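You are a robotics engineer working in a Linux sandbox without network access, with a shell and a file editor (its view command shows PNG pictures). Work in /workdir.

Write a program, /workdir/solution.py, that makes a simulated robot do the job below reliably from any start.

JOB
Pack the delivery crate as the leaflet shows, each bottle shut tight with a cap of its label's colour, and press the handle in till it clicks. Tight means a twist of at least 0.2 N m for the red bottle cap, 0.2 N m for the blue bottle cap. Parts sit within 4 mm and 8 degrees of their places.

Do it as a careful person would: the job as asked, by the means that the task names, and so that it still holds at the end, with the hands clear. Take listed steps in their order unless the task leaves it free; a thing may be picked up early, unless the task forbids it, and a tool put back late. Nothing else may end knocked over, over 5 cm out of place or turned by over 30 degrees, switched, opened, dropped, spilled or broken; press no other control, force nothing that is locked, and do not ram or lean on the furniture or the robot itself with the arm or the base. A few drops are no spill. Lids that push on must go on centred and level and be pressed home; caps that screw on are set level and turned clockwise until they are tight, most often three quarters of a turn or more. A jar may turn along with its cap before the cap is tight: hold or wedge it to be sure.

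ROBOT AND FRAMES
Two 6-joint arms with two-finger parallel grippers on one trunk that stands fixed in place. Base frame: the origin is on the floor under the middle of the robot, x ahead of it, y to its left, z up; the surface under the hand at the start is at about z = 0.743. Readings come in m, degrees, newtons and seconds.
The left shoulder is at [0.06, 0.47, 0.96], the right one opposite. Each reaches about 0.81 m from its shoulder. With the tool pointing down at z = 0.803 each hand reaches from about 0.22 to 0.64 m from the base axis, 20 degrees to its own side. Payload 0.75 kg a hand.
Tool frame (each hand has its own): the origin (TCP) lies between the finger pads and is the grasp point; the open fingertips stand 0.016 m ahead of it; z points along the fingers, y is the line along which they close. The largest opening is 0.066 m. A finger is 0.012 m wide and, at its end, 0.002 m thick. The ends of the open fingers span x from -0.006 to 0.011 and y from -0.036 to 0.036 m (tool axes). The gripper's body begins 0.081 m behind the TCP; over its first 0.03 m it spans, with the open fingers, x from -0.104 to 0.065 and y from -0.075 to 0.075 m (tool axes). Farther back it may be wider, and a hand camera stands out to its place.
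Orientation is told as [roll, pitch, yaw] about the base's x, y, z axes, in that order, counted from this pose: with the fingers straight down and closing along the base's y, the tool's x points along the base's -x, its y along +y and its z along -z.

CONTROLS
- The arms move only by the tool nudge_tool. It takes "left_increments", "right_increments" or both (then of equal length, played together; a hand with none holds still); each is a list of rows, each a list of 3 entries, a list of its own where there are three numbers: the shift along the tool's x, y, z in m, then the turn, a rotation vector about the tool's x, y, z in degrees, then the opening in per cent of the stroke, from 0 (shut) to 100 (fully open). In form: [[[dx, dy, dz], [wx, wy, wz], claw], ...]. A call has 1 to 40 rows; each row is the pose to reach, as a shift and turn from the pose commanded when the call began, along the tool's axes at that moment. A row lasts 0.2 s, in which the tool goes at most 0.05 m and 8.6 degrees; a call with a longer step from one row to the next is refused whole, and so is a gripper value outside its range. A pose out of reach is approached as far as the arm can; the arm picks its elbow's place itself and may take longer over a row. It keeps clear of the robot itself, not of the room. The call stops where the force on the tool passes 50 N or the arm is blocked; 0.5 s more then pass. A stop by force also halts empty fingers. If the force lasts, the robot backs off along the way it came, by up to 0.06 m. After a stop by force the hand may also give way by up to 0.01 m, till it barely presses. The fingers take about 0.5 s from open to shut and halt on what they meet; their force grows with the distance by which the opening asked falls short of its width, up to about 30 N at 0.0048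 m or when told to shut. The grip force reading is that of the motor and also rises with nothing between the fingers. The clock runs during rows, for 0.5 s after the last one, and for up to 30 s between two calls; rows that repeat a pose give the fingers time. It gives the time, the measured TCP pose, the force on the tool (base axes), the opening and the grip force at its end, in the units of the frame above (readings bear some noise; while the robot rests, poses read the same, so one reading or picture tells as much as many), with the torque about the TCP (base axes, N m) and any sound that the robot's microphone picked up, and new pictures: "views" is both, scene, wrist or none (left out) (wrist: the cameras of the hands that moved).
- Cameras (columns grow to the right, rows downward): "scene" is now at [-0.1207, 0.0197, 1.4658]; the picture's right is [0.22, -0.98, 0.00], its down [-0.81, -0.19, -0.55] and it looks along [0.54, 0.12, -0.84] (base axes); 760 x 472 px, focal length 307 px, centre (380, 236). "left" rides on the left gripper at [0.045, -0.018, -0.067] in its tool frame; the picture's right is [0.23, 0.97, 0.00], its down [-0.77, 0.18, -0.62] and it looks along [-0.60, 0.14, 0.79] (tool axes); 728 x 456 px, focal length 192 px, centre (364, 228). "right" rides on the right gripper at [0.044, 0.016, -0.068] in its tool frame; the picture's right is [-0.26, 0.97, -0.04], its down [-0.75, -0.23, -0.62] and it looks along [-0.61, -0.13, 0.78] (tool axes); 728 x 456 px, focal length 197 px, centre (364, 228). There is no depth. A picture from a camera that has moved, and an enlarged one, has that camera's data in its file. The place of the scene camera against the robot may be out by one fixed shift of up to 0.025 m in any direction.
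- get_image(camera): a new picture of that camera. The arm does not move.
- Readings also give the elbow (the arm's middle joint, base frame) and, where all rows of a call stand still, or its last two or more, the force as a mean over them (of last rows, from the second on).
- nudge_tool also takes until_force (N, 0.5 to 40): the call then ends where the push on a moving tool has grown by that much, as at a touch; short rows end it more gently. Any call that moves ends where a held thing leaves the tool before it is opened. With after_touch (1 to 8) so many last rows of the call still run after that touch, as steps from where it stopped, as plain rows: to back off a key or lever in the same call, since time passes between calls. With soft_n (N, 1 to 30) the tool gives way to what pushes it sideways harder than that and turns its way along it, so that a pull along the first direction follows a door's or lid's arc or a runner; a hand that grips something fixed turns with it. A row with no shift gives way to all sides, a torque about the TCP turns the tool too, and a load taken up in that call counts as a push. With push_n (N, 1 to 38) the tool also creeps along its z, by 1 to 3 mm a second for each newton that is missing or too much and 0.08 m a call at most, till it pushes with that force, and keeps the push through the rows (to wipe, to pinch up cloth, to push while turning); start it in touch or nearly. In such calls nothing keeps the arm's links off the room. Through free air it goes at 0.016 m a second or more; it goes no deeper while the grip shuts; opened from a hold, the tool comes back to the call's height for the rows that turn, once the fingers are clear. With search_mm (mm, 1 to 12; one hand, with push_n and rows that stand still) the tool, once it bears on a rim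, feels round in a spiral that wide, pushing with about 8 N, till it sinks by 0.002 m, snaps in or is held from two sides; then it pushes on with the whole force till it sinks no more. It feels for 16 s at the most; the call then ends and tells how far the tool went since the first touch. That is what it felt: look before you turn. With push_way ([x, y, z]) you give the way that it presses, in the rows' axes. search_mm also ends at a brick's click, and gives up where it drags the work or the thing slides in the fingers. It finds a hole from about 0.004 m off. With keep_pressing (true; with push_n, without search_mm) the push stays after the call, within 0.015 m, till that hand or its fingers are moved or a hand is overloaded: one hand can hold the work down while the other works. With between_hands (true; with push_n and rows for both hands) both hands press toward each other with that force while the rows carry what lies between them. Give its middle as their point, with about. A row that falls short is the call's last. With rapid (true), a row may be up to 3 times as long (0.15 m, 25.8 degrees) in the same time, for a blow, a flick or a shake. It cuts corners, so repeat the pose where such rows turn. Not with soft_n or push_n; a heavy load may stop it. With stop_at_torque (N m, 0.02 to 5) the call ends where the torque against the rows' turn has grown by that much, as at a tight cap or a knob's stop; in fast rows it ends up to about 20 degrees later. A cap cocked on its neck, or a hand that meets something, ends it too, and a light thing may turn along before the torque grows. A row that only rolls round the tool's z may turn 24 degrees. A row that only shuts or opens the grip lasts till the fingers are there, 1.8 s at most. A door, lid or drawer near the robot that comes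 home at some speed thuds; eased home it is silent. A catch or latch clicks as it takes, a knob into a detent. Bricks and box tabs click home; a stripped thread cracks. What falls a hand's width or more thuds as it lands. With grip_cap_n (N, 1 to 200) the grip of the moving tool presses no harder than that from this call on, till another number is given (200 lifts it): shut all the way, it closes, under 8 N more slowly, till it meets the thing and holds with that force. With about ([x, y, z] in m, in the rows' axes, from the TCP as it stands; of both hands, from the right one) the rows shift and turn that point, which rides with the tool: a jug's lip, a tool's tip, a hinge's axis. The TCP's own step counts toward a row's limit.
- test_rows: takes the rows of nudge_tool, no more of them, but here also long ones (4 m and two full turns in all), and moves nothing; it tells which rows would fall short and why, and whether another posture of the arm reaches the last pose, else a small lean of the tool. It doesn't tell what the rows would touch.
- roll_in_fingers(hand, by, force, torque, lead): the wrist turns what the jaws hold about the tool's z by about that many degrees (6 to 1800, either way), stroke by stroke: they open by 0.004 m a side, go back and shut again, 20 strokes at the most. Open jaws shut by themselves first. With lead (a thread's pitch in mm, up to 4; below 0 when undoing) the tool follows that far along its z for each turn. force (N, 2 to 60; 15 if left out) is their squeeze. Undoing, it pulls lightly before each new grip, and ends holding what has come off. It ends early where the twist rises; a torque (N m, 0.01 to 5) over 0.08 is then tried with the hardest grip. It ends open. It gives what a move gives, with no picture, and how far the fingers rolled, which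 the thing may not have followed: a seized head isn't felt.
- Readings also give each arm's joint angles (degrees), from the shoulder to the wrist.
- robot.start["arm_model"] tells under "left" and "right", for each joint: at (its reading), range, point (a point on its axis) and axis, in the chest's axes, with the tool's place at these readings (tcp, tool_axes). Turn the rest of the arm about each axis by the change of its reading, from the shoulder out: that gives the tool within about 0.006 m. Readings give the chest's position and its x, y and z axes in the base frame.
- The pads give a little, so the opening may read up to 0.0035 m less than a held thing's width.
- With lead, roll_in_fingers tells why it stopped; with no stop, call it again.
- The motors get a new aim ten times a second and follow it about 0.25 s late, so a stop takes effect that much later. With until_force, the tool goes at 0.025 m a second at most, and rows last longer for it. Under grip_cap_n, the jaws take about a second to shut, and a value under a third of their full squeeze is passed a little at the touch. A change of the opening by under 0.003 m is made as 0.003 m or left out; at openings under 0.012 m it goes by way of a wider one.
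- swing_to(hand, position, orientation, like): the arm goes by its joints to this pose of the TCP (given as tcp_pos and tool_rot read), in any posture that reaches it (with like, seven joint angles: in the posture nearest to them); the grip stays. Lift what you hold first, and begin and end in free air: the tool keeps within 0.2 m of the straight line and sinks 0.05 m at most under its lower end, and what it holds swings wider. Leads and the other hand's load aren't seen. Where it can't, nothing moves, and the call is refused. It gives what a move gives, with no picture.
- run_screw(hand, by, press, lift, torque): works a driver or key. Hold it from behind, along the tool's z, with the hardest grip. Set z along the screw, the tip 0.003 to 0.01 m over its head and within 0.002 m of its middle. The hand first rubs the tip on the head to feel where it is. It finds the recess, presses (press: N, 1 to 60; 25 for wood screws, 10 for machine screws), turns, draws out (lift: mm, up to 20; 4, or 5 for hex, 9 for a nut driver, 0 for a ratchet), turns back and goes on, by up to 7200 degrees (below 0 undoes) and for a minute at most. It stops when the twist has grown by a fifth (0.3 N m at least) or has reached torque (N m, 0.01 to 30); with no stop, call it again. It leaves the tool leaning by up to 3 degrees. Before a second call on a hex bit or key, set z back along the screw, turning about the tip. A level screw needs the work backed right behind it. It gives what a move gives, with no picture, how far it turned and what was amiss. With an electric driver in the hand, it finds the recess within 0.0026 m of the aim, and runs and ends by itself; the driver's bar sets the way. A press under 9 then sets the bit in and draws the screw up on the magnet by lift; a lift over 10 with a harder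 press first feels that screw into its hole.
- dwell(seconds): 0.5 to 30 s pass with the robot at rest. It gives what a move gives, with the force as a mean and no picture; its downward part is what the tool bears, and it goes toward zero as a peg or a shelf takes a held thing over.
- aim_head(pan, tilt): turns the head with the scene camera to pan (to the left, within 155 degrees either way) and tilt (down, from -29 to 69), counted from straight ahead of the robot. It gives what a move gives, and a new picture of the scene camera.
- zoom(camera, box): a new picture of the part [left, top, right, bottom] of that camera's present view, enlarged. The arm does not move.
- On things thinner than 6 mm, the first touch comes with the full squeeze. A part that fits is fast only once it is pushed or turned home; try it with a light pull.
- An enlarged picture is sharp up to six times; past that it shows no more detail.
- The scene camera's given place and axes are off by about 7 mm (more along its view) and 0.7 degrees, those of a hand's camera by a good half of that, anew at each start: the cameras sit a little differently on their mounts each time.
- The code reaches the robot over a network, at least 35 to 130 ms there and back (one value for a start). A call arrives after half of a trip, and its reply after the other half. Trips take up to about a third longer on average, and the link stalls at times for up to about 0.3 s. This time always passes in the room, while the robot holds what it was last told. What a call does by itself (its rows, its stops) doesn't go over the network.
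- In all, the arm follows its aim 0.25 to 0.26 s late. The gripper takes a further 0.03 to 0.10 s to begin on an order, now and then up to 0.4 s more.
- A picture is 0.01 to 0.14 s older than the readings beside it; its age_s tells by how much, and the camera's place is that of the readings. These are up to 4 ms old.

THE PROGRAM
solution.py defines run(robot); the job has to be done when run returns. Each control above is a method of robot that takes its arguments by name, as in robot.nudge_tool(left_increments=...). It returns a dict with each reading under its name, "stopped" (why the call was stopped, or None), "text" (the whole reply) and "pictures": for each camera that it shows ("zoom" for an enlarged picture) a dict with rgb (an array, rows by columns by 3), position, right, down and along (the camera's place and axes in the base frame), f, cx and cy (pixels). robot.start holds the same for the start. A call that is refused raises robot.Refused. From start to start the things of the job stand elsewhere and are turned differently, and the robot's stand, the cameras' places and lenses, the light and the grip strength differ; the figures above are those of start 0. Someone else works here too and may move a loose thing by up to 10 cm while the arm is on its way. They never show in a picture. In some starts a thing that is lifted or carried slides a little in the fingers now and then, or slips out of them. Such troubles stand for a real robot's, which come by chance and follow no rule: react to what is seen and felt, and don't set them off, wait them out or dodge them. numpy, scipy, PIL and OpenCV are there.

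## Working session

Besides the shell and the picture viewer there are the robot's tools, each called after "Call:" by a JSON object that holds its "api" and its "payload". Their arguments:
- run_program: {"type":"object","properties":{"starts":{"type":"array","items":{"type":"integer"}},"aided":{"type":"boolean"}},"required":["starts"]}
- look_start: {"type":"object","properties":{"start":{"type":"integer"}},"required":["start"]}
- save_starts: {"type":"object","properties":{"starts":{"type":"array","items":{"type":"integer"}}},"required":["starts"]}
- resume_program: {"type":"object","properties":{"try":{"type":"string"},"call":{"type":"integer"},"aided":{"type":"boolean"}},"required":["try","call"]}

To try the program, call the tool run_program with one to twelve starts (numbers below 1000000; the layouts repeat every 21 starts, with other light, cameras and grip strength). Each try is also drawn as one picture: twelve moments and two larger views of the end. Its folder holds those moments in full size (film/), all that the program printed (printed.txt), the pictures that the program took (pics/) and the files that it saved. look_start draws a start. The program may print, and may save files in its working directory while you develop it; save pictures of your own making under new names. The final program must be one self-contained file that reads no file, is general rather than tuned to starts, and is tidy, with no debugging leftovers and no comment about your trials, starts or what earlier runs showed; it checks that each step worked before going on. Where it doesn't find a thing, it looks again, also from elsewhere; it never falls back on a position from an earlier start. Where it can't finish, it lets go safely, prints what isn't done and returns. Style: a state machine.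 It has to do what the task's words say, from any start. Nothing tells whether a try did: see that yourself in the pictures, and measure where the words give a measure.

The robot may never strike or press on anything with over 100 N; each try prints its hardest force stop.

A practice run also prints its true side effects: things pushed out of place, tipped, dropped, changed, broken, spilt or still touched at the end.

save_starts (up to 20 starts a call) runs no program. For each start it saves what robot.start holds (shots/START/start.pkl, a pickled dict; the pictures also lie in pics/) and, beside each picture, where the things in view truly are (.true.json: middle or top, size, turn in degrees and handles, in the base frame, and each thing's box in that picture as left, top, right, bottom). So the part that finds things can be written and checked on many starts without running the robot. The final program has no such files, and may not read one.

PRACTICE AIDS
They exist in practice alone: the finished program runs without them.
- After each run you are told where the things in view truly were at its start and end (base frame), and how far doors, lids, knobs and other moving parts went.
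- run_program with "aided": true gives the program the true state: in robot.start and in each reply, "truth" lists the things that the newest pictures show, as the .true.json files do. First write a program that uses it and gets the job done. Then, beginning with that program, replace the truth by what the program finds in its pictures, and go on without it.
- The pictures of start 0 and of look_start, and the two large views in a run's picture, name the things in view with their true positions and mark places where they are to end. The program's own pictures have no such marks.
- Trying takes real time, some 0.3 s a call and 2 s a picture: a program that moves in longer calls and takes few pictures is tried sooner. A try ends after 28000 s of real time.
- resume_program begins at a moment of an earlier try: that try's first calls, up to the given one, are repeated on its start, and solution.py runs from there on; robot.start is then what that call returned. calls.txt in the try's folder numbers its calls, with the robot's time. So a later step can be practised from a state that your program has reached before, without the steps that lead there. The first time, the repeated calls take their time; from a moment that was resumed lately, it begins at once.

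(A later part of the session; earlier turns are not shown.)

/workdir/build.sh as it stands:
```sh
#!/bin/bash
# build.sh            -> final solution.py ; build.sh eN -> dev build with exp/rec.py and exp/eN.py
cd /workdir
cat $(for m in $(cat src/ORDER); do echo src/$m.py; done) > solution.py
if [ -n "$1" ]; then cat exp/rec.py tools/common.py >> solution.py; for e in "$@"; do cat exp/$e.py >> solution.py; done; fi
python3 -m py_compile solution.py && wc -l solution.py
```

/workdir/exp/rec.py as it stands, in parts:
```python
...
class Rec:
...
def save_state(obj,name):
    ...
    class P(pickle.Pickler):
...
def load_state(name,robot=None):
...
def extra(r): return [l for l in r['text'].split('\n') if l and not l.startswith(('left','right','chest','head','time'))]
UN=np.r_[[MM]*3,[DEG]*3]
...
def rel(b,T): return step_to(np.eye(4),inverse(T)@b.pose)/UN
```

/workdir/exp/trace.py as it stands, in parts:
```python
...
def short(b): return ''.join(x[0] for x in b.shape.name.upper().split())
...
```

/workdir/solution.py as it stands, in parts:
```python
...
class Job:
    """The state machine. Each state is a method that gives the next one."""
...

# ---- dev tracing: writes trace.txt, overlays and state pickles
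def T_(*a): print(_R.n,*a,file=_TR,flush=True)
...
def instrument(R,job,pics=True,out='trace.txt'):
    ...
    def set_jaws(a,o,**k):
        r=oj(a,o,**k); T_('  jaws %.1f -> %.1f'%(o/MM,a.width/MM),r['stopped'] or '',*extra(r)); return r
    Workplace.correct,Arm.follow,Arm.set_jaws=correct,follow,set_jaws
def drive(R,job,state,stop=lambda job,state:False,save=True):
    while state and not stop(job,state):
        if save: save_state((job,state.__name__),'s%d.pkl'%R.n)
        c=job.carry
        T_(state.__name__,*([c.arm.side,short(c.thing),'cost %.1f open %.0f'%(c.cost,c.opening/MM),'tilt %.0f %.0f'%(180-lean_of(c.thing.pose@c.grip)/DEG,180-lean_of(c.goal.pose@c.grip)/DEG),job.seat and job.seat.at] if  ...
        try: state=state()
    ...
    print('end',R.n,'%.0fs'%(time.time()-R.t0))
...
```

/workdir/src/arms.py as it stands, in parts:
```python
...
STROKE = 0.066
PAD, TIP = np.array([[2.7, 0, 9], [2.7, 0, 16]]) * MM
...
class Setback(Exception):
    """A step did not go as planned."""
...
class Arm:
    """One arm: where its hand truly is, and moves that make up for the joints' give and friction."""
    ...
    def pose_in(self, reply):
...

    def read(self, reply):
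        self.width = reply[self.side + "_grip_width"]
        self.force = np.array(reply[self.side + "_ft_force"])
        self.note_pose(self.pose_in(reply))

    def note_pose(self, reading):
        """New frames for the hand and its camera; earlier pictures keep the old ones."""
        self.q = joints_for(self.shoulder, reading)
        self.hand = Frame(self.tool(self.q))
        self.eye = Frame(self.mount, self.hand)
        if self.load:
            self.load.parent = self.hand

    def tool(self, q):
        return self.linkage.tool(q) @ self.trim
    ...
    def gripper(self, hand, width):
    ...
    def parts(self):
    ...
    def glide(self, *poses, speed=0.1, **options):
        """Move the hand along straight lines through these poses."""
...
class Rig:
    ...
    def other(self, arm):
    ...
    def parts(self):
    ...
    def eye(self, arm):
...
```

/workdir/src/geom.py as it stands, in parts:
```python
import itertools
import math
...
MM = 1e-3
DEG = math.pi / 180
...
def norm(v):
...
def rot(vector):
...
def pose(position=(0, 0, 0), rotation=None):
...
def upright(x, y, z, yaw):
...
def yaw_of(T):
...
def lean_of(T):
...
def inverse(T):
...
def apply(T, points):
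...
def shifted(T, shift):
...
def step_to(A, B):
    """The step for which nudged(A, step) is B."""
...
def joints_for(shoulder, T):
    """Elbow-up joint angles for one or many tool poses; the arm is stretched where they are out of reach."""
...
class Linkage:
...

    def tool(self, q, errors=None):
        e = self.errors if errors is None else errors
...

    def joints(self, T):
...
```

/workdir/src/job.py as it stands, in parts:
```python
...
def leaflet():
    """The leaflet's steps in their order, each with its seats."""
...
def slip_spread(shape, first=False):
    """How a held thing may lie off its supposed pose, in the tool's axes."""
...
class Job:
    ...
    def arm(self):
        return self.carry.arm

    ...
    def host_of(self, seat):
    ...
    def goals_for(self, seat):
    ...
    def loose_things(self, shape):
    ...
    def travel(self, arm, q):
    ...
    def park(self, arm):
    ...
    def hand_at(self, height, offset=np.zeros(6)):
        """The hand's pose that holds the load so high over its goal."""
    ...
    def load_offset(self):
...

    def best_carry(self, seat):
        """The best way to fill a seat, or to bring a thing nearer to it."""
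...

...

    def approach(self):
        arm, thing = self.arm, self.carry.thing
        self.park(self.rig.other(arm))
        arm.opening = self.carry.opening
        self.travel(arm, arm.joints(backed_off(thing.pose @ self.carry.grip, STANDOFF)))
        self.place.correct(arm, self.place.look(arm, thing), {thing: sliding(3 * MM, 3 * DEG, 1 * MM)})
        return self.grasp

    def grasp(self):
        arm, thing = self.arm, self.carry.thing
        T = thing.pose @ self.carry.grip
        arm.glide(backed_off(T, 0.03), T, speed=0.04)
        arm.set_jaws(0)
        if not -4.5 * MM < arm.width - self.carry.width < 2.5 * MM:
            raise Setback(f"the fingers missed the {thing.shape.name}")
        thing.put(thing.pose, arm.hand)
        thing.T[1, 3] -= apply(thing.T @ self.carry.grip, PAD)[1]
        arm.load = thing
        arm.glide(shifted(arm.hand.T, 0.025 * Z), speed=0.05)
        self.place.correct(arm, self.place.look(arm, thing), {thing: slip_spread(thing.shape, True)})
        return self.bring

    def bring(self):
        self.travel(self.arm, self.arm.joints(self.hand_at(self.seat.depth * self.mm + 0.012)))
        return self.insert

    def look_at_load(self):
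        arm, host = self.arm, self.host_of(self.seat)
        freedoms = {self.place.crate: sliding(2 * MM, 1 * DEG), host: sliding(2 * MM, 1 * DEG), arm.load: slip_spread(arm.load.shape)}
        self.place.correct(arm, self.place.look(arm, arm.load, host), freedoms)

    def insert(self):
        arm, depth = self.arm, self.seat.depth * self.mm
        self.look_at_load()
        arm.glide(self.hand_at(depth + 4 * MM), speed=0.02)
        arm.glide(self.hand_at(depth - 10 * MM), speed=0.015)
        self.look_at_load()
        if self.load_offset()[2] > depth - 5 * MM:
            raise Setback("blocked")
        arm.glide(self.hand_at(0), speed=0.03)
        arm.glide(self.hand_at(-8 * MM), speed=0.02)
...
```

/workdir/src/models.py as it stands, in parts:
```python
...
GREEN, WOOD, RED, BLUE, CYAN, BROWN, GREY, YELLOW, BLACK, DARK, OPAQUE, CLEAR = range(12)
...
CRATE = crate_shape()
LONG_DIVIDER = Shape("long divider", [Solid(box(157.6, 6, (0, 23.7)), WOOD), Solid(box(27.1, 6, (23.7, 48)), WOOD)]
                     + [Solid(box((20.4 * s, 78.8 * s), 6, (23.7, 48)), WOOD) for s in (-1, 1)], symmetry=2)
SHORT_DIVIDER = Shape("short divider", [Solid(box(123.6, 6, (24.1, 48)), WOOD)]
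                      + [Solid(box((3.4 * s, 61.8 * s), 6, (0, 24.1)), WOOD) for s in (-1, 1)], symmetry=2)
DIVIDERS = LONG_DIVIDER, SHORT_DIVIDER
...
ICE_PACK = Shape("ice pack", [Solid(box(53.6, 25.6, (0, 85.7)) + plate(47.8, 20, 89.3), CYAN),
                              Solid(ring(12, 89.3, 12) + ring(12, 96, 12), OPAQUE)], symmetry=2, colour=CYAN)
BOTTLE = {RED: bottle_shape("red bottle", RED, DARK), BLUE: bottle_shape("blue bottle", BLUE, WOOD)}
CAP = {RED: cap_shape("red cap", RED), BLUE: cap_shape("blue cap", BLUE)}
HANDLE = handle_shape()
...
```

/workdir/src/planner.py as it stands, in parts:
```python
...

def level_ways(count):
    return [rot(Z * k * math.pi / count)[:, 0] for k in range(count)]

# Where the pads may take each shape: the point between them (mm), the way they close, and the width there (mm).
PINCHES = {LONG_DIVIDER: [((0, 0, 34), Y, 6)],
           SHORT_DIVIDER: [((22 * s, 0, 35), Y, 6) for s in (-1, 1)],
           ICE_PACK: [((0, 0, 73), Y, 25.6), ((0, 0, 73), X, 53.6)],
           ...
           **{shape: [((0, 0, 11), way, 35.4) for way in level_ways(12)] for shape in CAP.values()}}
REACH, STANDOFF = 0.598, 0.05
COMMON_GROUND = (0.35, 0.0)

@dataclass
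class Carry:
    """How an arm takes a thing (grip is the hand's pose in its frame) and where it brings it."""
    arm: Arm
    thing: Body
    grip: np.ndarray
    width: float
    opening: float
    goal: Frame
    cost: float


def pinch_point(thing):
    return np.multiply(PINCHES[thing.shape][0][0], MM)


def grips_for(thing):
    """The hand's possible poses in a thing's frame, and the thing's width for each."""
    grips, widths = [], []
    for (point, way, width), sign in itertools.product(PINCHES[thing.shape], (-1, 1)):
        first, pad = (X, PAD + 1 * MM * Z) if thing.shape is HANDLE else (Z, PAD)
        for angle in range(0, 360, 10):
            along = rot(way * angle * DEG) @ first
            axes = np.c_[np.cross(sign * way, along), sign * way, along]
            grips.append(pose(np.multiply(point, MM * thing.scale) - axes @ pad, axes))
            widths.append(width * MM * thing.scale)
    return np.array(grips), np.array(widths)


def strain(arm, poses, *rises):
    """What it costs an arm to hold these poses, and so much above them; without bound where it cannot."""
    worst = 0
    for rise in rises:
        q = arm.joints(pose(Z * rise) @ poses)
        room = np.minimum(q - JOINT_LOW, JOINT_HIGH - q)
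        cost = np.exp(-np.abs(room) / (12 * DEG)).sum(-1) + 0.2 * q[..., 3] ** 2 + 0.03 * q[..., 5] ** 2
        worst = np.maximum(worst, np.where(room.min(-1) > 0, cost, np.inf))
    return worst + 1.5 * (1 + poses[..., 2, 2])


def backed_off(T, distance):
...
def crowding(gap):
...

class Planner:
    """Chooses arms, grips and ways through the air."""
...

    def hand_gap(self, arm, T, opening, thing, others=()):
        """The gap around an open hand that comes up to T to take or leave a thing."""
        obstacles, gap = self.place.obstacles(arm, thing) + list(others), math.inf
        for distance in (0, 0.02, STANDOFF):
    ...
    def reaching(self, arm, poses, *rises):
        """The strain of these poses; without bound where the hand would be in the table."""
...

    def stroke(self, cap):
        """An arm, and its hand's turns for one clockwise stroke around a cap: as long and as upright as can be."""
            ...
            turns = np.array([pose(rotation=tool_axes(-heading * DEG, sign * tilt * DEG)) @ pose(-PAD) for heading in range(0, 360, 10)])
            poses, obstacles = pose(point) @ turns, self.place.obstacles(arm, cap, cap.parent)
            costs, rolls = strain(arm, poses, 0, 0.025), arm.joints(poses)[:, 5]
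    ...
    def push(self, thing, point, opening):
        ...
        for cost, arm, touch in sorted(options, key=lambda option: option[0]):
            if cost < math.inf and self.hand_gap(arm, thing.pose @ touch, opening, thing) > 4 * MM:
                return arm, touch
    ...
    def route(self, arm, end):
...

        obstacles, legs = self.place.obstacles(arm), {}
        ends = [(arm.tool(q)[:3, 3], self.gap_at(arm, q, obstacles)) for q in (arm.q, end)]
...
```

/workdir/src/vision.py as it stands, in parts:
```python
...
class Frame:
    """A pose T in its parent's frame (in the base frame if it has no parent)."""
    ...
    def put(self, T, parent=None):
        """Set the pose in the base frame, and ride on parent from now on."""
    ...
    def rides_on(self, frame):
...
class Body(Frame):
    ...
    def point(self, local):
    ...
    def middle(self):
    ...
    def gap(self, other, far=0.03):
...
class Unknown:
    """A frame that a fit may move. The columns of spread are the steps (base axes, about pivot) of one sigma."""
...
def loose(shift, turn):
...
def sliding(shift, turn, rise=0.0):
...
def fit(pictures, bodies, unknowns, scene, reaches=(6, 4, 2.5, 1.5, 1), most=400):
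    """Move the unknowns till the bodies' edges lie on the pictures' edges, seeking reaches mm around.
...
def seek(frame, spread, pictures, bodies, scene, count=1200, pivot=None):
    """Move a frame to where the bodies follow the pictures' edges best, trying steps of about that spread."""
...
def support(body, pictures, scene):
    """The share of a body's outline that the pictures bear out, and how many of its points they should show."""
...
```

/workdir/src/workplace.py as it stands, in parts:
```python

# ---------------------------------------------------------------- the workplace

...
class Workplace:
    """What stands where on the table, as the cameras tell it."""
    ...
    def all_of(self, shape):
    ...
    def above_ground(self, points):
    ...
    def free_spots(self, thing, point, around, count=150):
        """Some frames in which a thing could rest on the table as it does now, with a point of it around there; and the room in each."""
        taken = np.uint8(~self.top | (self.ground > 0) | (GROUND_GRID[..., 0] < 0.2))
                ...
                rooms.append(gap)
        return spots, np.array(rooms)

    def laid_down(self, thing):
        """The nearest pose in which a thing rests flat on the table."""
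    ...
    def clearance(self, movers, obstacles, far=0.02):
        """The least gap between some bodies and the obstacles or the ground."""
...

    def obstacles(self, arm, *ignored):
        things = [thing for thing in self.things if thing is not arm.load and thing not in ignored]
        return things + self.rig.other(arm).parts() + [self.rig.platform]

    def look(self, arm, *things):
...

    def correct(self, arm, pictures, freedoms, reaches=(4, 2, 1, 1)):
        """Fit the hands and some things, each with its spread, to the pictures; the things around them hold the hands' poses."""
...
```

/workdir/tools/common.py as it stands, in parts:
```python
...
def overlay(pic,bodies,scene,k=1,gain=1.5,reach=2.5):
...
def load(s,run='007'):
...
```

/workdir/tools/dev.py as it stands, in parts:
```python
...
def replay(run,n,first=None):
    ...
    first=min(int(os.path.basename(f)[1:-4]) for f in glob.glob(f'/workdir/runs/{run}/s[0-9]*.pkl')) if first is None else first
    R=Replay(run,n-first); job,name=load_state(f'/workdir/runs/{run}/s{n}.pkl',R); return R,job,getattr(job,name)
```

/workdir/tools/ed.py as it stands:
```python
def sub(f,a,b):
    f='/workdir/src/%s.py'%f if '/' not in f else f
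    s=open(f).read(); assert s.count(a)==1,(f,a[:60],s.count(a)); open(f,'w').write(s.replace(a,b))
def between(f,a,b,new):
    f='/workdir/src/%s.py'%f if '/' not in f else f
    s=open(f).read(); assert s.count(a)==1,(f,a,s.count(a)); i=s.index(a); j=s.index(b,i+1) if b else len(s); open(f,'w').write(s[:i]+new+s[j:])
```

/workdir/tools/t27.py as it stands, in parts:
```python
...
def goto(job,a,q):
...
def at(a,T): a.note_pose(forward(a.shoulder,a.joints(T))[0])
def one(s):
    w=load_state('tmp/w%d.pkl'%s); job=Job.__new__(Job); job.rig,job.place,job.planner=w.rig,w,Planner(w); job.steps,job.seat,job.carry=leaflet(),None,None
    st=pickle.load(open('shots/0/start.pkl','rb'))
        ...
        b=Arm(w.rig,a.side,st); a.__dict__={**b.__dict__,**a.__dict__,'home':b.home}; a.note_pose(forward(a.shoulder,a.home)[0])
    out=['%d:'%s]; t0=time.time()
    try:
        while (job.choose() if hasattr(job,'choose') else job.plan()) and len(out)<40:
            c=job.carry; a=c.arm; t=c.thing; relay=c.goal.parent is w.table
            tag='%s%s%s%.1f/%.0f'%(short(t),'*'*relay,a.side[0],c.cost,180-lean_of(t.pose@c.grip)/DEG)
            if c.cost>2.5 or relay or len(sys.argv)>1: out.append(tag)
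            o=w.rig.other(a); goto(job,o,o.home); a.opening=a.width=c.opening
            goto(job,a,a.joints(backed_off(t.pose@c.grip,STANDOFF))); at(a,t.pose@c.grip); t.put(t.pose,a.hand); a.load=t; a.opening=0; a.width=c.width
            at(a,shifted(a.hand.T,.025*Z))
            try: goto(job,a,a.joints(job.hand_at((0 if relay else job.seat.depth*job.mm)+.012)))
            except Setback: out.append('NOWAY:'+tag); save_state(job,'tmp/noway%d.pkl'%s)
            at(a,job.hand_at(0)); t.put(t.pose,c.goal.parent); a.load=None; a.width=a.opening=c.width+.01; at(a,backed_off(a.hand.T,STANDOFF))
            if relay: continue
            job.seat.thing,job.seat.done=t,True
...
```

```bash
cd /workdir && export OMP_NUM_THREADS=1 OPENBLAS_NUM_THREADS=1 && sed -i "s|out=\['%d:'%s\]; t0=time.time()|out=['%d:'%s]; t0=time.time(); tag=''; n=0|; s|            if relay: continue|            n=(n+1)*relay\n            if n>2: raise Setback('loop')\n            if relay: continue|" tools/t27.py && python3 tools/t27.py 7 10 15 16 4 >/dev/null; cat > tools/t29.py <<'E'
from dev import *
from collections import Counter
np.set_printoptions(precision=1)
def who(w,arm,T,op,t):
    best=(1,'')
    for d in (0,.02,STANDOFF):
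        for m in arm.gripper(Frame(backed_off(T,d)),op):
            best=min([best,(w.above_ground(m.skin).min(),m.shape.name[:3]+'-gnd')]+[(m.gap(o),m.shape.name[:3]+'-'+short(o)) for o in w.obstacles(arm,t)])
    return best
for s in sys.argv[1:]:
    job=load_state('tmp/fail%s.pkl'%s); P=job.planner; w=job.place; seat=job.seat; ends=np.array([g.pose for g in job.goals_for(seat)])
    for t in job.loose_things(seat.shape):
        grips,widths=grips_for(t); o=[s,short(t),(t.middle[:2]/MM).round(),'->',(ends[0,:2,3]/MM).round()]
        for arm in w.rig.arms:
            f=P.reaching(arm,t.pose@grips,0,.03); l=P.reaching(arm,ends@grips[:,None],0,seat.drop*job.mm); b=f+l.min(1)
            o+=['|',arm.side[0],np.isfinite(f).sum(),np.isfinite(l.min(1)).sum(),np.isfinite(b).sum()]
            if np.isfinite(f).any(): g,n=max(who(w,arm,t.pose@grips[r],widths[r]+.008,t) for r in np.argsort(f)[:min(30,np.isfinite(f).sum())]); o+=['take %.0f %s'%(g/MM,n)]
            if np.isfinite(l).any(): g,n=max(who(w,arm,ends[l[r].argmin()]@grips[r],widths[r]+.008,t) for r in np.argsort(l.min(1))[:min(30,np.isfinite(l.min(1)).sum())]); o+=['put %.0f %s'%(g/MM,n)]
        print(*o)
E
python3 tools/t29.py 2 3 4 5 7 8 9 10 12 14 15 16 17 18 19 20
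```

```text
2 IP [640.  69.] -> [460. 119.] | l 6 68 6 take 0 pal-BB put 17 fin-SD | r 0 0 0
3 H [ 316. -165.] -> [467. 148.] | l 7 144 7 take -4 pal-P put 30 fin-RC | r 19 8 4 take 0 pal-P put -8 fin-F
4 H [ 356. -105.] -> [469.  88.] | l 11 272 9 take -18 pal-P put 27 fin-RC | r 6 76 1 take 3 fin-gnd put 30 cam-BB
5 RB [ 531. -327.] -> [409.  84.] | l 0 524 0 put 25 fin-IP | r 317 232 132 take 30 cam-BB put -19 pal-F
7 LD [381. 281.] -> [477. -19.] | l 26 14 14 take 0 pal-RB put 11 cam-C | r 0 22 0 put 25 fin-C
8 RC [629. 151.] -> [470. 133.] | l 38 552 38 take -5 fin-C put 7 fin-RB | r 0 240 0 put -8 cam-F
9 IP [680. 124.] -> [467.  57.] | l 0 54 0 put 15 fin-SD | r 0 16 0 put -4 fin-IP
10 LD [380.  29.] -> [527.  16.] | l 15 0 0 take 25 fin-RC | r 13 16 7 take 2 pal-BC put 11 pal-F
12 SD [845.  33.] -> [531. 211.] | l 0 18 0 put 8 fin-SD | r 0 0 0
14 BC [559.  31.] -> [402.  40.] | l 25 552 25 take -15 pal-BB put -25 pal-P | r 8 504 8 take -7 fin-C put 6 fin-BB
15 LD [296.  94.] -> [516.  -1.] | l 20 0 0 take 16 fin-RC | r 12 10 5 take -3 pal-BB put 21 fin-C
16 IP [283. -24.] -> [420. 148.] | l 38 64 38 take -14 pal-RB put 16 fin-SD | r 45 2 2 take 30 cam-BB put -4 fin-IP
17 H [ 413. -234.] -> [423.  13.] | l 0 256 0 put 28 fin-RC | r 20 120 13 take 3 fin-gnd put 22 fin-BC
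18 IP [661. -46.] -> [525. 172.] | l 0 68 0 put 17 fin-SD | r 0 0 0
18 IP [718. -94.] -> [525. 172.] | l 0 68 0 put 17 fin-SD | r 0 0 0
19 H [ 363. -279.] -> [440. -41.] | l 0 198 0 put 30 cam-BB | r 20 226 10 take 5 fin-gnd put 4 fin-F
20 IP [377.  43.] -> [465.  77.] | l 39 68 39 take 9 cam-F put -4 fin-IP | r 3 18 0 take 16 fin-C put -4 fin-IP
```

```bash
cd /workdir && export OMP_NUM_THREADS=1 OPENBLAS_NUM_THREADS=1 && PYTHONPATH=tools python3 - <<'E'
from ed import *
sub('workplace','''    def obstacles(self, arm, *ignored):
        things = [thing for thing in self.things if thing is not arm.load and thing not in ignored]
        return things + self.rig.other(arm).parts() + [self.rig.platform]
''','''    def obstacles(self, *ignored):
        return [thing for thing in self.things if thing not in ignored] + [self.rig.platform]
''')
sub('planner','self.place.obstacles(arm, thing) + list(others)','self.place.obstacles(thing) + list(others)')
sub('planner','self.place.obstacles(arm, cap, cap.parent)','self.place.obstacles(cap, cap.parent)')
sub('planner','obstacles, legs = self.place.obstacles(arm), {}','obstacles, legs = self.place.obstacles(arm.load) + self.place.rig.other(arm).parts(), {}')
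sub('planner','LONG_DIVIDER: [((0, 0, 34), Y, 6)]','LONG_DIVIDER: [((x, 0, 35), Y, 6) for x in (0, -38, 38)]')
sub('planner','[((22 * s, 0, 35), Y, 6) for s in (-1, 1)]','[((x, 0, 35), Y, 6) for x in (-24, 24, -36, 36)]')
E
cat > tools/t30.py <<'E'
# which things cannot be taken where they stand (with everything that comes later in place)?
from dev import *
from multiprocessing import Pool
exec(open('tools/t29.py').read().split('for s in')[0].replace('obstacles(arm,t)','obstacles(t)'))
def one(s):
    w=load_state('tmp/w%d.pkl'%s); job=Job.__new__(Job); job.rig,job.place,job.planner=w.rig,w,Planner(w); job.steps=leaflet(); P=job.planner; o=[s]
    for step in job.steps:
        for sh in dict.fromkeys(x.shape for x in step):
          for t in w.all_of(sh):
            grips,widths=grips_for(t); best=(-1,'reach')
            for arm in w.rig.arms:
                f=P.reaching(arm,t.pose@grips,0,.03)
                for r in np.argsort(f)[:min(80,np.isfinite(f).sum())]:
                    if best[0]<2*MM and widths[r]<.06: best=max(best,who(w,arm,t.pose@grips[r],widths[r]+.008,t))
            if best[0]<2*MM: o.append('%s(%.2f %.2f):%s%.0f'%(short(t),*t.middle[:2],best[1],best[0]/MM))
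        for seat in step:
            t=seat.thing=job.loose_things(seat.shape)[0]; goals=job.goals_for(seat); grips,widths=grips_for(t); ends=np.array([g.pose for g in goals]); ok=''
            for arm in w.rig.arms:
                l=P.reaching(arm,ends@grips[:,None],0,seat.drop*job.mm)
                if any(who(w,arm,ends[l[r].argmin()]@grips[r],widths[r]+.008,t)[0]>2*MM for r in np.argsort(l.min(1))[:min(80,np.isfinite(l.min(1)).sum())]): ok+=arm.side[0]
            if 'l' not in ok: o.append('[%s:%s]'%(short(t),ok))
            t.put(goals[0].pose,goals[0].parent)
    return ' '.join(map(str,o))
for o in Pool(2).map(one,range(21),1): print(o)
E
time python3 tools/t30.py
```

```text
0
1
2 IP(0.64 0.07):pal-BB0
3 H(0.32 -0.16):pal-P0
4
5 SD(0.34 0.27):fin-SD-0 H(0.32 -0.21):pal-P2
6
7
8 RC(0.63 0.15):fin-C-1
9 IP(0.68 0.12):reach-1000
10 [LD:r] IP(0.66 -0.05):reach-1000
11
12 SD(0.84 0.03):reach-1000 BC(0.68 0.10):pal-BB-19
13 RC(0.29 0.07):fin-gnd2
14 BC(0.56 0.03):fin-C-7
15 [LD:r] SD(0.35 0.23):fin-SD1 SD(0.37 0.23):fin-SD0
16
17
18 IP(0.66 -0.05):reach-1000 IP(0.72 -0.09):reach-1000
19
20
real	0m21.728s
user	0m40.758s
sys	0m0.569s
```

```bash
cd /workdir && export OMP_NUM_THREADS=1 OPENBLAS_NUM_THREADS=1
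PYTHONPATH=tools python3 - <<'E'
from ed import *
between('planner','def level_ways','def strain','''@dataclass
class Pinch:
    """Where the pads may take a shape (mm): the point between them, the way they close, the width there, and what speaks against it."""
    point: tuple
    way: np.ndarray
    width: float
    cost: float = 0.0
    bite: float = 7.0


def around(point, diameter, cost=0.0):
    return [Pinch(point, rot(Z * angle * DEG) @ X, diameter, cost) for angle in range(0, 180, 15)]


PINCHES = {LONG_DIVIDER: [Pinch((x, 0, z), Y, 6, abs(x) / 80 + (z > 35)) for x in (0, -38, 38) for z in (35, 42)],
           SHORT_DIVIDER: [Pinch((x, 0, z), Y, 6, abs(x) / 80 + (z > 35)) for x in (-24, 24, -36, 36) for z in (35, 42)],
           ICE_PACK: [Pinch((0, 0, 73), rot(Z * skew * DEG) @ Y, 25.6, abs(skew) / 10) for skew in (0, -12, 12, -24, 24, -35, 35)]
           + [Pinch((0, 0, 73), rot(Z * skew * DEG) @ X, 53.6, 0.5 + abs(skew) / 10) for skew in (0, -12, 12)],
           HANDLE: [Pinch((0, 0, 161.3), rot(X * lean * DEG) @ Y, 19.7, 0, 14) for lean in range(-30, 31, 15)]
           + [Pinch((x, 0, 161.3), Z, 19.7, 2, 6) for x in (0, -35, 35)] + [Pinch((x, 0, 115), X, 8.5, 2.5, 5) for x in (-91.8, 91.8)],
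           CRATE: [Pinch((0, y, 54), Y, 11.4) for y in (-64.2, 64.2)] + [Pinch((x, y, 54), X, 11.1) for x in (-81.3, 81.3) for y in (-35, 35)],
           **{shape: around((0, 0, 126), 30) for shape in BOTTLE.values()},
           **{shape: around((0, 0, 11), 35.4) for shape in CAP.values()}}
REACH, STANDOFF = 0.598, 0.05
COMMON_GROUND, MEETING_POINT = (0.35, 0.0), (0.30, 0.0, 1.02)


@dataclass(eq=False)
class Grip:
    """A hand's pose T in a thing's frame."""
    arm: Arm
    T: np.ndarray
    width: float
    cost: float
    opening: float = STROKE


@dataclass
class Carry:
    """A thing, its grip and the frame that it is brought to; there the other hand may take it over."""
    thing: Body
    grip: Grip
    goal: Frame
    cost: float
    onward: "Carry" = None


def pinch_point(thing):
    return np.multiply(PINCHES[thing.shape][0].point, MM)


''')
between('planner','    def hand_gap(','    def stroke(','''    def grips_for(self, thing):
        grips = []
        for pinch, sign, angle in itertools.product(PINCHES[thing.shape], (-1, 1), range(0, 360, 10)):
            way = sign * pinch.way
            along = rot(way * angle * DEG) @ (X if abs(way[2]) > 0.1 else Z)
            T = pose(np.multiply(pinch.point, MM * thing.scale), np.c_[np.cross(way, along), way, along]) @ pose(pinch.bite * MM * Z - TIP)
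            grips += [Grip(arm, T, pinch.width * MM * thing.scale, pinch.cost) for arm in self.place.rig.arms]
        return grips

    def reaching(self, grips, frames, *rises):
        """The strain of each grip on a thing in each frame; without bound where the hand would be in the table."""
        costs, places = np.empty((len(grips), len(frames))), np.array([frame.pose for frame in frames]).reshape(-1, 4, 4)
        corners = np.vstack([part.point(part.shape.corners) for part in self.place.rig.left.gripper(Frame(np.eye(4)), 0.03)])
        for arm in self.place.rig.arms:
            rows = [k for k, grip in enumerate(grips) if grip.arm is arm]
            poses = places @ np.array([grips[k].T for k in rows]).reshape(-1, 1, 4, 4)
            lowest = (poses[..., 2, :3] @ corners[ConvexHull(corners).vertices].T).min(-1) + poses[..., 2, 3]
            costs[rows] = np.where(lowest > self.place.table.T[2, 3], strain(arm, poses, *rises), np.inf)
        return costs

    def within_reach(self, thing, frames, *rises):
        """The grips that reach a thing in some of the frames, and their costs in each."""
        grips = self.grips_for(thing)
        costs = self.reaching(grips, frames, *rises) + [[grip.cost] for grip in grips]
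        rows = np.flatnonzero(np.isfinite(costs).any(1))
        return [grips[k] for k in rows], costs[rows]

    def hand_gap(self, arm, T, opening, obstacles):
        """The gap around an open hand that comes up to T to take or leave a thing."""
        gap = math.inf
        for distance in (0, 0.02, STANDOFF):
            if gap > 0:
                gap = min(gap, self.place.clearance(arm.gripper(Frame(backed_off(T, distance)), opening), obstacles))
        return gap

    def taking(self, thing, grip, obstacles):
        """The cost of the crowding around a grip; sets the opening to come with."""
        T, best = thing.pose @ grip.T, math.inf
        if grip.width < STROKE - 6 * MM and min(thing.gap(part) for part in grip.arm.gripper(Frame(T), STROKE)) > 1 * MM:
            for opening in np.minimum(STROKE, grip.width + np.array([0.024, 0.014, 0.008, 0.036])):
                play = min([(opening - grip.width) / 2] + [thing.gap(part) for part in grip.arm.gripper(Frame(T), opening)[:2]])
                if crowding(play) + 0.1 < best:
                    cost = crowding(play) + crowding(self.hand_gap(grip.arm, T, opening, obstacles))
                    best, grip.opening = min((best, grip.opening), (cost, opening))
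        return best

    def leaving(self, thing, grip, frame):
        return crowding(self.hand_gap(grip.arm, frame.pose @ grip.T, grip.width + 0.008, self.place.obstacles(thing)))

    def can_take(self, thing, obstacles):
        grips, costs = self.within_reach(thing, [thing], 0, 0.03)
        return any(self.taking(thing, grips[k], obstacles) < 1.5 for k in np.argsort(costs[:, 0])[:200])

    def carry(self, thing, goals, drop, extra_costs=0.0):
        """The best way to bring a thing plumb down by drop into one of the goal frames, or None."""
        grips, costs = self.within_reach(thing, [thing], 0, 0.03)
        taking = functools.cache(lambda g: self.taking(thing, grips[g], self.place.obstacles(thing)))

        def checked(cost, g, k):
            return taking(g) < math.inf and Carry(thing, grips[g], goals[k], cost + taking(g) + self.leaving(thing, grips[g], goals[k]))

        return cheapest(costs + self.reaching(grips, goals, 0, drop) + extra_costs, checked)

    def relay(self, thing, goals, drop, in_air):
        """The best way to one of the goals with a change of grip, on the table or from hand to hand; or None."""
        firsts, takes = self.within_reach(thing, [thing], 0, 0.03)
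        seconds, puts = self.within_reach(thing, goals, 0, drop)
        if in_air:
            turns = Rotation.random(600, random_state=0).as_matrix()
            spots, tolls = [Frame(pose(MEETING_POINT, R) @ pose(-thing.shape.middle * thing.scale)) for R in turns], np.zeros(600)
            there, onward = (0.4 * self.reaching(grips, spots, 0) for grips in (firsts, seconds))
        else:
            spots, tolls = self.place.free_spots(thing, pinch_point(thing), COMMON_GROUND)
            there, onward = (self.reaching(grips, spots, 0, 0.03) for grips in (firsts, seconds))
        taking = functools.cache(lambda g: self.taking(thing, firsts[g], self.place.obstacles(thing)))
        leaving = functools.cache(lambda grip, frame: self.leaving(thing, grip, frame))

        def checked(_, g, h):
            goal, s = goals[puts[h].argmin()], (there[g] + onward[h] + tolls).argmin()
            cost = takes[g, 0] + there[g, s] + tolls[s] + onward[h, s] + puts[h].min() + taking(g) + leaving(seconds[h], goal) + 1
            if cost == math.inf:
                return None
            change = leaving(firsts[g], spots[s]) + leaving(seconds[h], spots[s])
            tolls[s] += min(change, 3) / 10
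            if not in_air:
                return Carry(thing, firsts[g], spots[s], cost + change)
            seconds[h].opening = min(STROKE, seconds[h].width + 0.024)
            giver = firsts[g].arm.gripper(Frame(firsts[g].T, spots[s]), firsts[g].width + 0.02)
            change += 3 * crowding(self.hand_gap(seconds[h].arm, spots[s].pose @ seconds[h].T, seconds[h].opening, giver) - 6 * MM)
            return Carry(thing, firsts[g], spots[s], cost + change, Carry(thing, seconds[h], goal, 0))

        costs = np.array([(row + tolls + onward).min(1, initial=math.inf) for row in there]).reshape(len(firsts), len(seconds))
        if in_air:
            costs += [[0 if can_meet(a, b) else math.inf for b in seconds] for a in firsts] or 0
        return cheapest(costs + takes + puts.min(1), checked)

    def set_aside(self, thing, avoided):
        """The best way to bring a thing onto a free spot away from another thing, or None. The crate is only pushed a little."""
        if thing.shape is CRATE:
            spots = self.place.crate_shifts()
            gaps = np.array([Body(CRATE, spot.pose, None, thing.scale).gap(avoided, 0.1) for spot in spots])
            return self.carry(thing, spots, 0, np.where(gaps > thing.gap(avoided, 0.1) + 5 * MM, -80 * gaps, np.inf))
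        spots, tolls = self.place.free_spots(thing, pinch_point(thing), np.add(COMMON_GROUND, (0, 0.5 * thing.middle[1])))
        apart = np.array([norm((spot.pose[:3, 3] - avoided.middle)[:2]) for spot in spots]) - avoided.radius
        return self.carry(thing, spots, 0.02, tolls + 8 * np.exp(-apart / 0.06))

''')
sub('planner','class Planner:','''def can_meet(a, b):
    """Whether two grips on a thing are far enough apart for one hand to take it from the other."""
    return a.arm is not b.arm and all(norm((a.T - b.T) @ (0, 0, z, 1)) > gap for z, gap in ((-0.1, 0.14), (0.01, 0.024)))


def cheapest(bounds, checked):
    """Check the entries of a table of least costs in their order, for a while; gives the best carry that the checks yield."""
    best, patience = None, 400
    for index in zip(*np.unravel_index(np.argsort(bounds, axis=None), bounds.shape)):
        if bounds[index] >= (best.cost if best else math.inf) or patience < 0:
            break
        carry = checked(bounds[index], *index)
        if carry:
            patience -= 8 if best else 1
            best = carry if carry.cost < (best.cost if best else math.inf) else best
    return best


class Planner:''')
sub('planner','self.hand_gap(arm, thing.pose @ touch, opening, thing)','self.hand_gap(arm, thing.pose @ touch, opening, self.place.obstacles(thing))')
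sub('geom','import itertools','import functools\nimport itertools')
sub('workplace','with a point of it around there; and the room in each.','with a point of it around there; and how crowded each is.')
sub('workplace','''        return spots, np.array(rooms)
''','''        return spots, 3 * np.exp(-np.array(rooms) / 0.025)

    def crate_shifts(self):
        """The frames that the crate can be pushed to, none of them far."""
        spots = []
        for heading in range(0, 360, 20):
            for distance in (0.01, 0.02, 0.03, 0.04):
                moved = Body(CRATE, shifted(self.crate.T, rot(Z * heading * DEG) @ X * distance), self.table, self.crate.scale)
                if min(moved.gap(thing) for thing in self.obstacles(self.crate)) < 8 * MM:
                    break
                spots.append(moved)
        return spots
''')
between('job','    def best_carry(','    def approach(','''    def unblocking(self, thing):
        """A carry that takes away what keeps the hands from a thing, or None."""
        place = self.place
        movable = [other for other in place.things if other.parent is place.table and other is not thing and other.shape in SMALL_THINGS]
        for other in sorted(movable + [place.crate] * (not self.steps[0][0].thing), key=lambda other: other.gap(thing, 0.2))[:4]:
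            if self.planner.can_take(thing, place.obstacles(thing, other)) and (carry := self.planner.set_aside(other, thing)):
                return carry
        return None

    def clearing(self):
        """A carry that frees a cap which no hand could take once the bottles stand in the crate, or None."""
        place, planner = self.place, self.planner
        bottles = [Body(seat.shape, self.goals_for(seat)[0].T, place.crate, place.crate.scale) for seat in self.steps[3]]
        for cap in self.loose_things(CAP[RED]) + self.loose_things(CAP[BLUE]):
            later = [thing for thing in place.obstacles(cap) if thing.shape not in (ICE_PACK, *DIVIDERS, *BOTTLE.values())]
            if not planner.can_take(cap, later + bottles) and (carry := planner.set_aside(cap, place.crate) or self.unblocking(cap)):
                return carry
        return None

    def filling(self, seat):
        """The best carry that fills a seat or brings a thing nearer to it, or None."""
        planner, things, aim = self.planner, self.loose_things(seat.shape), (self.goals_for(seat), seat.drop * self.mm)
        carries = [planner.carry(thing, *aim) for thing in things]
        if not any(carry and carry.cost < 4 for carry in carries):
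            ways = [False] * (seat.shape in SMALL_THINGS) + [True] * (seat.shape in (HANDLE, *DIVIDERS))
            carries += [planner.relay(thing, *aim, in_air) for thing in things for in_air in ways]
        if not any(carries):
            carries = [self.unblocking(thing) for thing in things]
        return min(filter(None, carries), key=lambda carry: carry.cost, default=None)

    def plan(self):
        seats = next(filter(None, ([seat for seat in step if not seat.done] for step in self.steps)), None)
        if not seats:
            return None
        self.seat = max(seats, key=lambda seat: min(norm(self.goals_for(seat)[0].pose[:3, 3] - arm.shoulder) for arm in self.rig.arms))
        self.carry = not any(seat.thing for seat in self.steps[3]) and self.clearing() or self.filling(self.seat)
        if not self.carry:
            raise Setback(f"no hand can bring the {self.seat.shape.name}")
        return self.approach

''')
sub('job','return self.carry.arm','return self.carry.grip.arm')
sub('planner','REACH, STANDOFF =','SMALL_THINGS = ICE_PACK, *BOTTLE.values(), *CAP.values()\nREACH, STANDOFF =')
s=open('tools/t27.py').read()
s=s.replace("while (job.choose() if hasattr(job,'choose') else job.plan()) and","while (nxt or (job.choose() if hasattr(job,'choose') else job.plan())) and").replace("tag=''; n=0","tag=''; n=0; nxt=None")
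s=s.replace("c=job.carry; a=c.arm; t=c.thing; relay=c.goal.parent is w.table","c=job.carry=nxt or job.carry; a=c.grip.arm; t=c.thing; relay=c.goal.parent in (w.table,None); c.width,c.opening=c.grip.width,c.grip.opening")
s=s.replace("@c.grip","@c.grip.T").replace("'*'*relay","'*^'[bool(c.onward)]*relay").replace("goto(job,o,o.home);","nxt or goto(job,o,o.home);")
s=s.replace("            at(a,shifted(a.hand.T,.025*Z))\n","            if nxt: o.load=None; o.opening=o.width=o.width+.02; at(o,backed_off(o.hand.T,STANDOFF)); goto(job,o,o.home)\n            else: at(a,shifted(a.hand.T,.025*Z))\n            nxt=c.onward\n")
s=s.replace("            at(a,job.hand_at(0));","            if nxt: at(a,job.hand_at(0)); continue\n            at(a,job.hand_at(0));")
open('tools/t27.py','w').write(s)
E
time python3 tools/t27.py 2>&1 | tail -30
```

```text
0: (l30,90) (l15,90) (l10,110) H^r5.2/10 push l30 13s
1: IPr3.0/50 IPr4.2/30 BBl3.4/50 (l30,70) (r25,90) H^r5.0/10 push l30 15s
3: RBr2.5/50 H^r5.0/0 push l10 13s
2: IPl4.4/40 RB*r2.4/20 RBr3.8/60 (l20,90) H^r6.4/10 push l20 16s
4: RBr3.7/50 (l15,80) BCr3.4/30 H^r5.5/30 push l20 16s
5: (r15,90) H^r5.0/0 push l20 21s
6: H^r5.2/20 push l10 13s
7: LDl4.1/20 (l30,80) (l10,100) (r10,120) H^r5.6/0 push r30 17s
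8: RC*l5.5/20 RB*r2.7/10 RBr4.5/60 (l30,90) (l10,110) (l10,110) H^r5.2/10 push l30 20s
9: LDl3.3/20 IP*r3.7/10 IPl5.3/50 BBr2.7/50 RBr2.6/50 (r30,90) (l25,70) (l15,90) RCr3.7/50 H^r5.4/20 push r40 16s
10: LD^l3.7/10 IPr3.1/30 RB*r2.1/30 IP*r7.8/50 (l35,60) (r25,80) (r20,90) (l15,80) H^r5.4/0 push r40 18s
11: SDl3.2/30 BBr3.2/50 BCr2.5/30 (r35,70) (l20,80) (r20,100) (l10,100) H^r5.5/20 push l40 13s
12: FAIL no hand can bring the short divider after SDl1.1/0 3s
14: BC*l10.2/30 (l10,100) H^r5.2/20 push l10 20s
13: Hr6.1/0 push l10 26s
15: LD^l3.8/10 SDl3.8/20 IP*r3.3/0 RBr2.8/50 RCl2.7/30 (l35,60) (l20,80) (r20,100) (r15,110) H^r5.5/0 push r30 16s
16: IP*r4.0/20 BCr2.8/30 H^r6.4/20 push l10 16s
18: IP*r8.0/50 FAIL no hand can bring the ice pack after IPl0.5/10 5s
17: (l10,130) BCl3.4/40 H^r5.5/30 push r20 17s
19: IPl3.1/40 BBl2.7/50 (l20,80) H^r5.1/20 push r20 17s
20: IPl3.2/50 IP*r3.6/10 RBr3.2/50 (l25,80) (l10,100) (l10,120) H^r5.5/10 push l20 16s
real	2m45.714s
user	5m23.390s
sys	0m1.688s
```

```bash
cd /workdir && export OMP_NUM_THREADS=1 OPENBLAS_NUM_THREADS=1 && PYTHONPATH=tools python3 - <<'E'
from ed import *
between('workplace','    def correct(self',None,'''    def freedom(self, thing, spread):
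        """A spread in base axes and its pivot; that of a held thing is given in its hand's axes, about the pads."""
        for arm in self.rig.arms:
            if thing is arm.load:
                return np.kron(np.eye(2), arm.hand.T[:3, :3]) * spread, apply(arm.hand.T, PAD)
        return np.diag(spread), thing.middle

    def correct(self, arm, pictures, spreads, reaches=(4, 2, 1, 1)):
        """Fit the hands and some things, each with its spread, to the pictures; the things around them hold the hands' poses."""
        unknowns = [Unknown(picture.eye.parent, loose(1.5 * MM, 0.3 * DEG)) for picture in pictures if picture.eye.parent]
        unknowns += [Unknown(thing, *self.freedom(thing, spread)) for thing, spread in spreads.items()]
        others = [thing for thing in self.things if thing not in spreads and thing.parent is self.table]
        others = sorted(others, key=lambda thing: norm(thing.middle - arm.hand.T[:3, 3]))[:4]
        unknowns += [Unknown(thing, sliding(0.5 * MM, 0.5 * DEG)) for thing in others]
        fit(pictures, list(spreads) + others, unknowns, self.things, reaches, 250)
        arm.trim = inverse(arm.linkage.tool(arm.q)) @ arm.hand.T

    def sight(self, arm, thing, spread, hosts=()):
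        """Look at a thing and fit it, seeking it farther around if need be. Gives how well the pictures bear it out."""
        pictures = self.look(arm, thing, *hosts[:1])
        spreads = {thing: spread, **dict.fromkeys(hosts, sliding(1.5 * MM, 1 * DEG))}
        self.correct(arm, pictures, spreads)
        share, near = support(thing, pictures, self.things)[0], thing.T
        if share < 0.6:
            wide, pivot = self.freedom(thing, 3 * spread)
            seek(thing, wide, pictures, [thing], self.things, pivot=pivot)
            fit(pictures, [thing], [Unknown(thing, *self.freedom(thing, spread))], self.things, (3, 2, 1), 250)
            if support(thing, pictures, self.things)[0] < share + 0.12:
                thing.T = near
                return share
            self.correct(arm, pictures, spreads)
        return support(thing, pictures, self.things)[0]
''')
between('arms','    def read(self, reply):','    def tool(self','''    def read(self, reply):
        self.width = reply[self.side + "_grip_width"]
        self.force, self.moment = (np.array(reply[self.side + name]) for name in ("_ft_force", "_moment"))
        self.note_pose(self.pose_in(reply))

    def note_pose(self, reading):
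        """New frames for the hand and its camera; earlier pictures keep the old ones."""
        self.q = joints_for(self.shoulder, reading)
        self.hand = Frame(self.tool(self.q))
        self.eye = Frame(self.mount, self.hand)
        if self.load:
            self.load.parent = self.hand

''')
between('job','    def approach(self):',None,'''    def approach(self):
        arm, thing, grip = self.arm, self.carry.thing, self.carry.grip
        other = self.rig.other(arm)
        if not other.load:
            self.park(other)
        arm.opening = grip.opening
        self.travel(arm, arm.joints(backed_off(thing.pose @ grip.T, STANDOFF)))
        spread = loose(2 * MM, 2 * DEG) if other.load else sliding(3 * MM, 3 * DEG * bool(thing.shape.symmetry), 0.5 * MM)
        if self.place.sight(arm, thing, spread) < 0.35:
            raise Setback(f"the {thing.shape.name} is not where it was")
        return self.grasp

    def grasp(self):
        arm, thing, grip = self.arm, self.carry.thing, self.carry.grip
        T, giver = thing.pose @ grip.T, self.rig.other(arm)
        arm.glide(backed_off(T, 0.03), T, speed=0.04)
        arm.set_jaws(0)
        if not -4.5 * MM < arm.width - grip.width < 2.5 * MM + 0.012 * (thing.shape is ICE_PACK):
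            raise Setback(f"the fingers missed the {thing.shape.name}")
        thing.put(thing.pose, arm.hand)
        thing.T[1, 3] -= apply(thing.T @ grip.T, PAD)[1]
        arm.load = thing
        if giver.load:
            self.let_go(giver, 0.02)
            self.park(giver)
        else:
            arm.glide(shifted(arm.hand.T, 0.025 * Z), speed=0.05)
        self.place.sight(arm, thing, slip_spread(thing.shape, True))
        return self.bring

    def bring(self):
        self.travel(self.arm, self.arm.joints(self.hand_at(0 if self.carry.onward else self.depth + 0.012)))
        if self.carry.onward:
            self.carry = self.carry.onward
            return self.approach
        return self.insert if self.depth else self.set_down

    @property
    def depth(self):
        return self.seat.depth * self.mm if self.carry.goal.rides_on(self.place.crate) else 0.0

    def look_at_load(self):
        hosts = [self.host_of(self.seat), self.place.crate] if self.depth else []
        return self.place.sight(self.arm, self.arm.load, slip_spread(self.arm.load.shape), hosts)

    def set_down(self):
        self.look_at_load()
        self.arm.glide(self.hand_at(0), speed=0.02)
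        self.arm.glide(self.hand_at(-1 * MM), speed=0.002, press=3)
        return self.release

    def insert(self):
        arm, depth = self.arm, self.depth
        self.look_at_load()
        arm.glide(self.hand_at(depth + 4 * MM), speed=0.02)
        arm.glide(self.hand_at(depth - 10 * MM), speed=0.015)
        self.look_at_load()
        if self.load_offset()[2] > depth - 5 * MM:
            raise Setback("blocked")
        arm.glide(self.hand_at(0), speed=0.03)
        arm.glide(self.hand_at(-3 * MM), speed=0.005, press=6)
        self.look_at_load()
        return self.release

    def let_go(self, arm, play):
        arm.load = None
        arm.follow([arm.q])
        arm.set_jaws(arm.width + play)
        arm.glide(backed_off(arm.hand.T, STANDOFF), speed=0.06)

    def release(self):
        arm, thing, goal = self.arm, self.carry.thing, self.carry.goal
        thing.put(thing.pose if self.depth else self.place.laid_down(thing), goal.parent)
        if self.depth:
            thing.T = upright(*thing.T[:3, 3], yaw_of(thing.T))
        self.let_go(arm, 0.012)
        spread = sliding(1 * MM, 1 * DEG, 3 * MM) if self.depth else sliding(3 * MM, 3 * DEG)
        self.place.sight(arm, thing, spread, [self.place.crate] * bool(self.depth))
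        if not self.depth:
            return self.plan
        self.seat.thing, self.seat.done = thing, True
        return self.tighten if self.seat.host else self.press if thing.shape is HANDLE else self.plan

    def tighten(self):
        return self.plan

    def press(self):
        return self.plan
''')
E
cat > exp/trace.py <<'E'

# ---- dev tracing: writes trace.txt, overlays and state pickles
import re
def T_(*a): print(re.sub(r'\[ ','[',re.sub(r'(?<=\S) +',' ',' '.join(map(str,(_R.n,*a))))).replace('-0.0','0').replace('0.0','0'),file=_TR,flush=True)
def short(b): return ''.join(x[0] for x in b.shape.name.upper().split())
def instrument(R,job,pics=True,out='trace.txt'):
    global _R,_TR; _R=R; _TR=open(out,'w') if out else sys.stdout
    np.set_printoptions(precision=1,floatmode='fixed')
    oc,og,oj,ol=Workplace.sight,Arm.follow,Arm.set_jaws,Workplace.look; last=[]
    def off(): return rel(job.carry.thing,job.carry.goal.pose)
    def look(*a): last[:]=ol(*a); return list(last)
    def sight(w,arm,t,sp,hosts=()):
        before={b:b.T for b in (t,*hosts)}; r=oc(w,arm,t,sp,hosts)
        T_(' fit %.2f'%r,*['%s%s'%(short(b),d if b is t else d[[0,1,5]]) for b in before if abs(d:=step_to(np.eye(4),inverse(before[b])@b.T)/UN).max()>.5],'trim',step_to(np.eye(4),arm.trim)[:3]/MM,('off %s'%off()) if job.carry and norm(off()[:3])<100 else '')
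        if pics: cv2.imwrite('a%d.jpg'%R.n,np.hstack([overlay(p,w.things,w.things)[:456] for p in last]),[cv2.IMWRITE_JPEG_QUALITY,92])
        return r
    def follow(a,path,**k):
        r=og(a,path,**k); e=step_to(a.tool(path[-1]),a.hand.T)/UN
        if r['stopped'] or extra(r) or abs(e).max()>1.5 or a.load and norm(off()[:3])<100: T_(' move',*(['off',off()] if a.load and norm(off()[:3])<100 else ['err',e]),'F',a.force.round().astype(int),'w %.1f'%(a.width/MM),r['stopped'] or '',*extra(r))
        return r
    def set_jaws(a,o,**k):
        r=oj(a,o,**k); T_(' jaws %.1f -> %.1f'%(o/MM,a.width/MM),r['stopped'] or '',*extra(r)); return r
    Workplace.sight,Arm.follow,Arm.set_jaws,Workplace.look=sight,follow,set_jaws,look
def announce(job,state):
    c=job.carry
    T_(state.__name__.upper(),*([c.grip.arm.side,short(c.thing),'cost %.1f open %.0f'%(c.cost,c.grip.opening/MM),'tilt %.0f %.0f'%(180-lean_of(c.thing.pose@c.grip.T)/DEG,180-lean_of(c.goal.pose@c.grip.T)/DEG),job.seat.at if job.depth else 'relay'] if state.__name__=='approach' else []))
def drive(R,job,state,stop=lambda job,state:False,save=True):
    while state and not stop(job,state):
        if save: save_state((job,state.__name__),'s%d.pkl'%R.n)
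        announce(job,state)
        try: state=state()
        except Setback as e: T_('SETBACK',e); print(R.n,'SETBACK',e); break
    if save and state: save_state((job,state.__name__),'s%d.pkl'%R.n)
    print('end',R.n,'%.0fs'%(time.time()-R.t0))
def resume(robot,run,n):
    R=Rec(robot); R.n=n; job,name=load_state(f'/workdir/runs/{run}/s{n}.pkl',R); instrument(R,job); return R,job,getattr(job,name)
E
cat > exp/e11.py <<'E'
def run(robot):
    R=Rec(robot); job=Job(R); instrument(R,job); drive(R,job,job.survey,lambda j,s:s.__name__=='tighten')
E
./build.sh trace e11
```

```text
1881 solution.py
```

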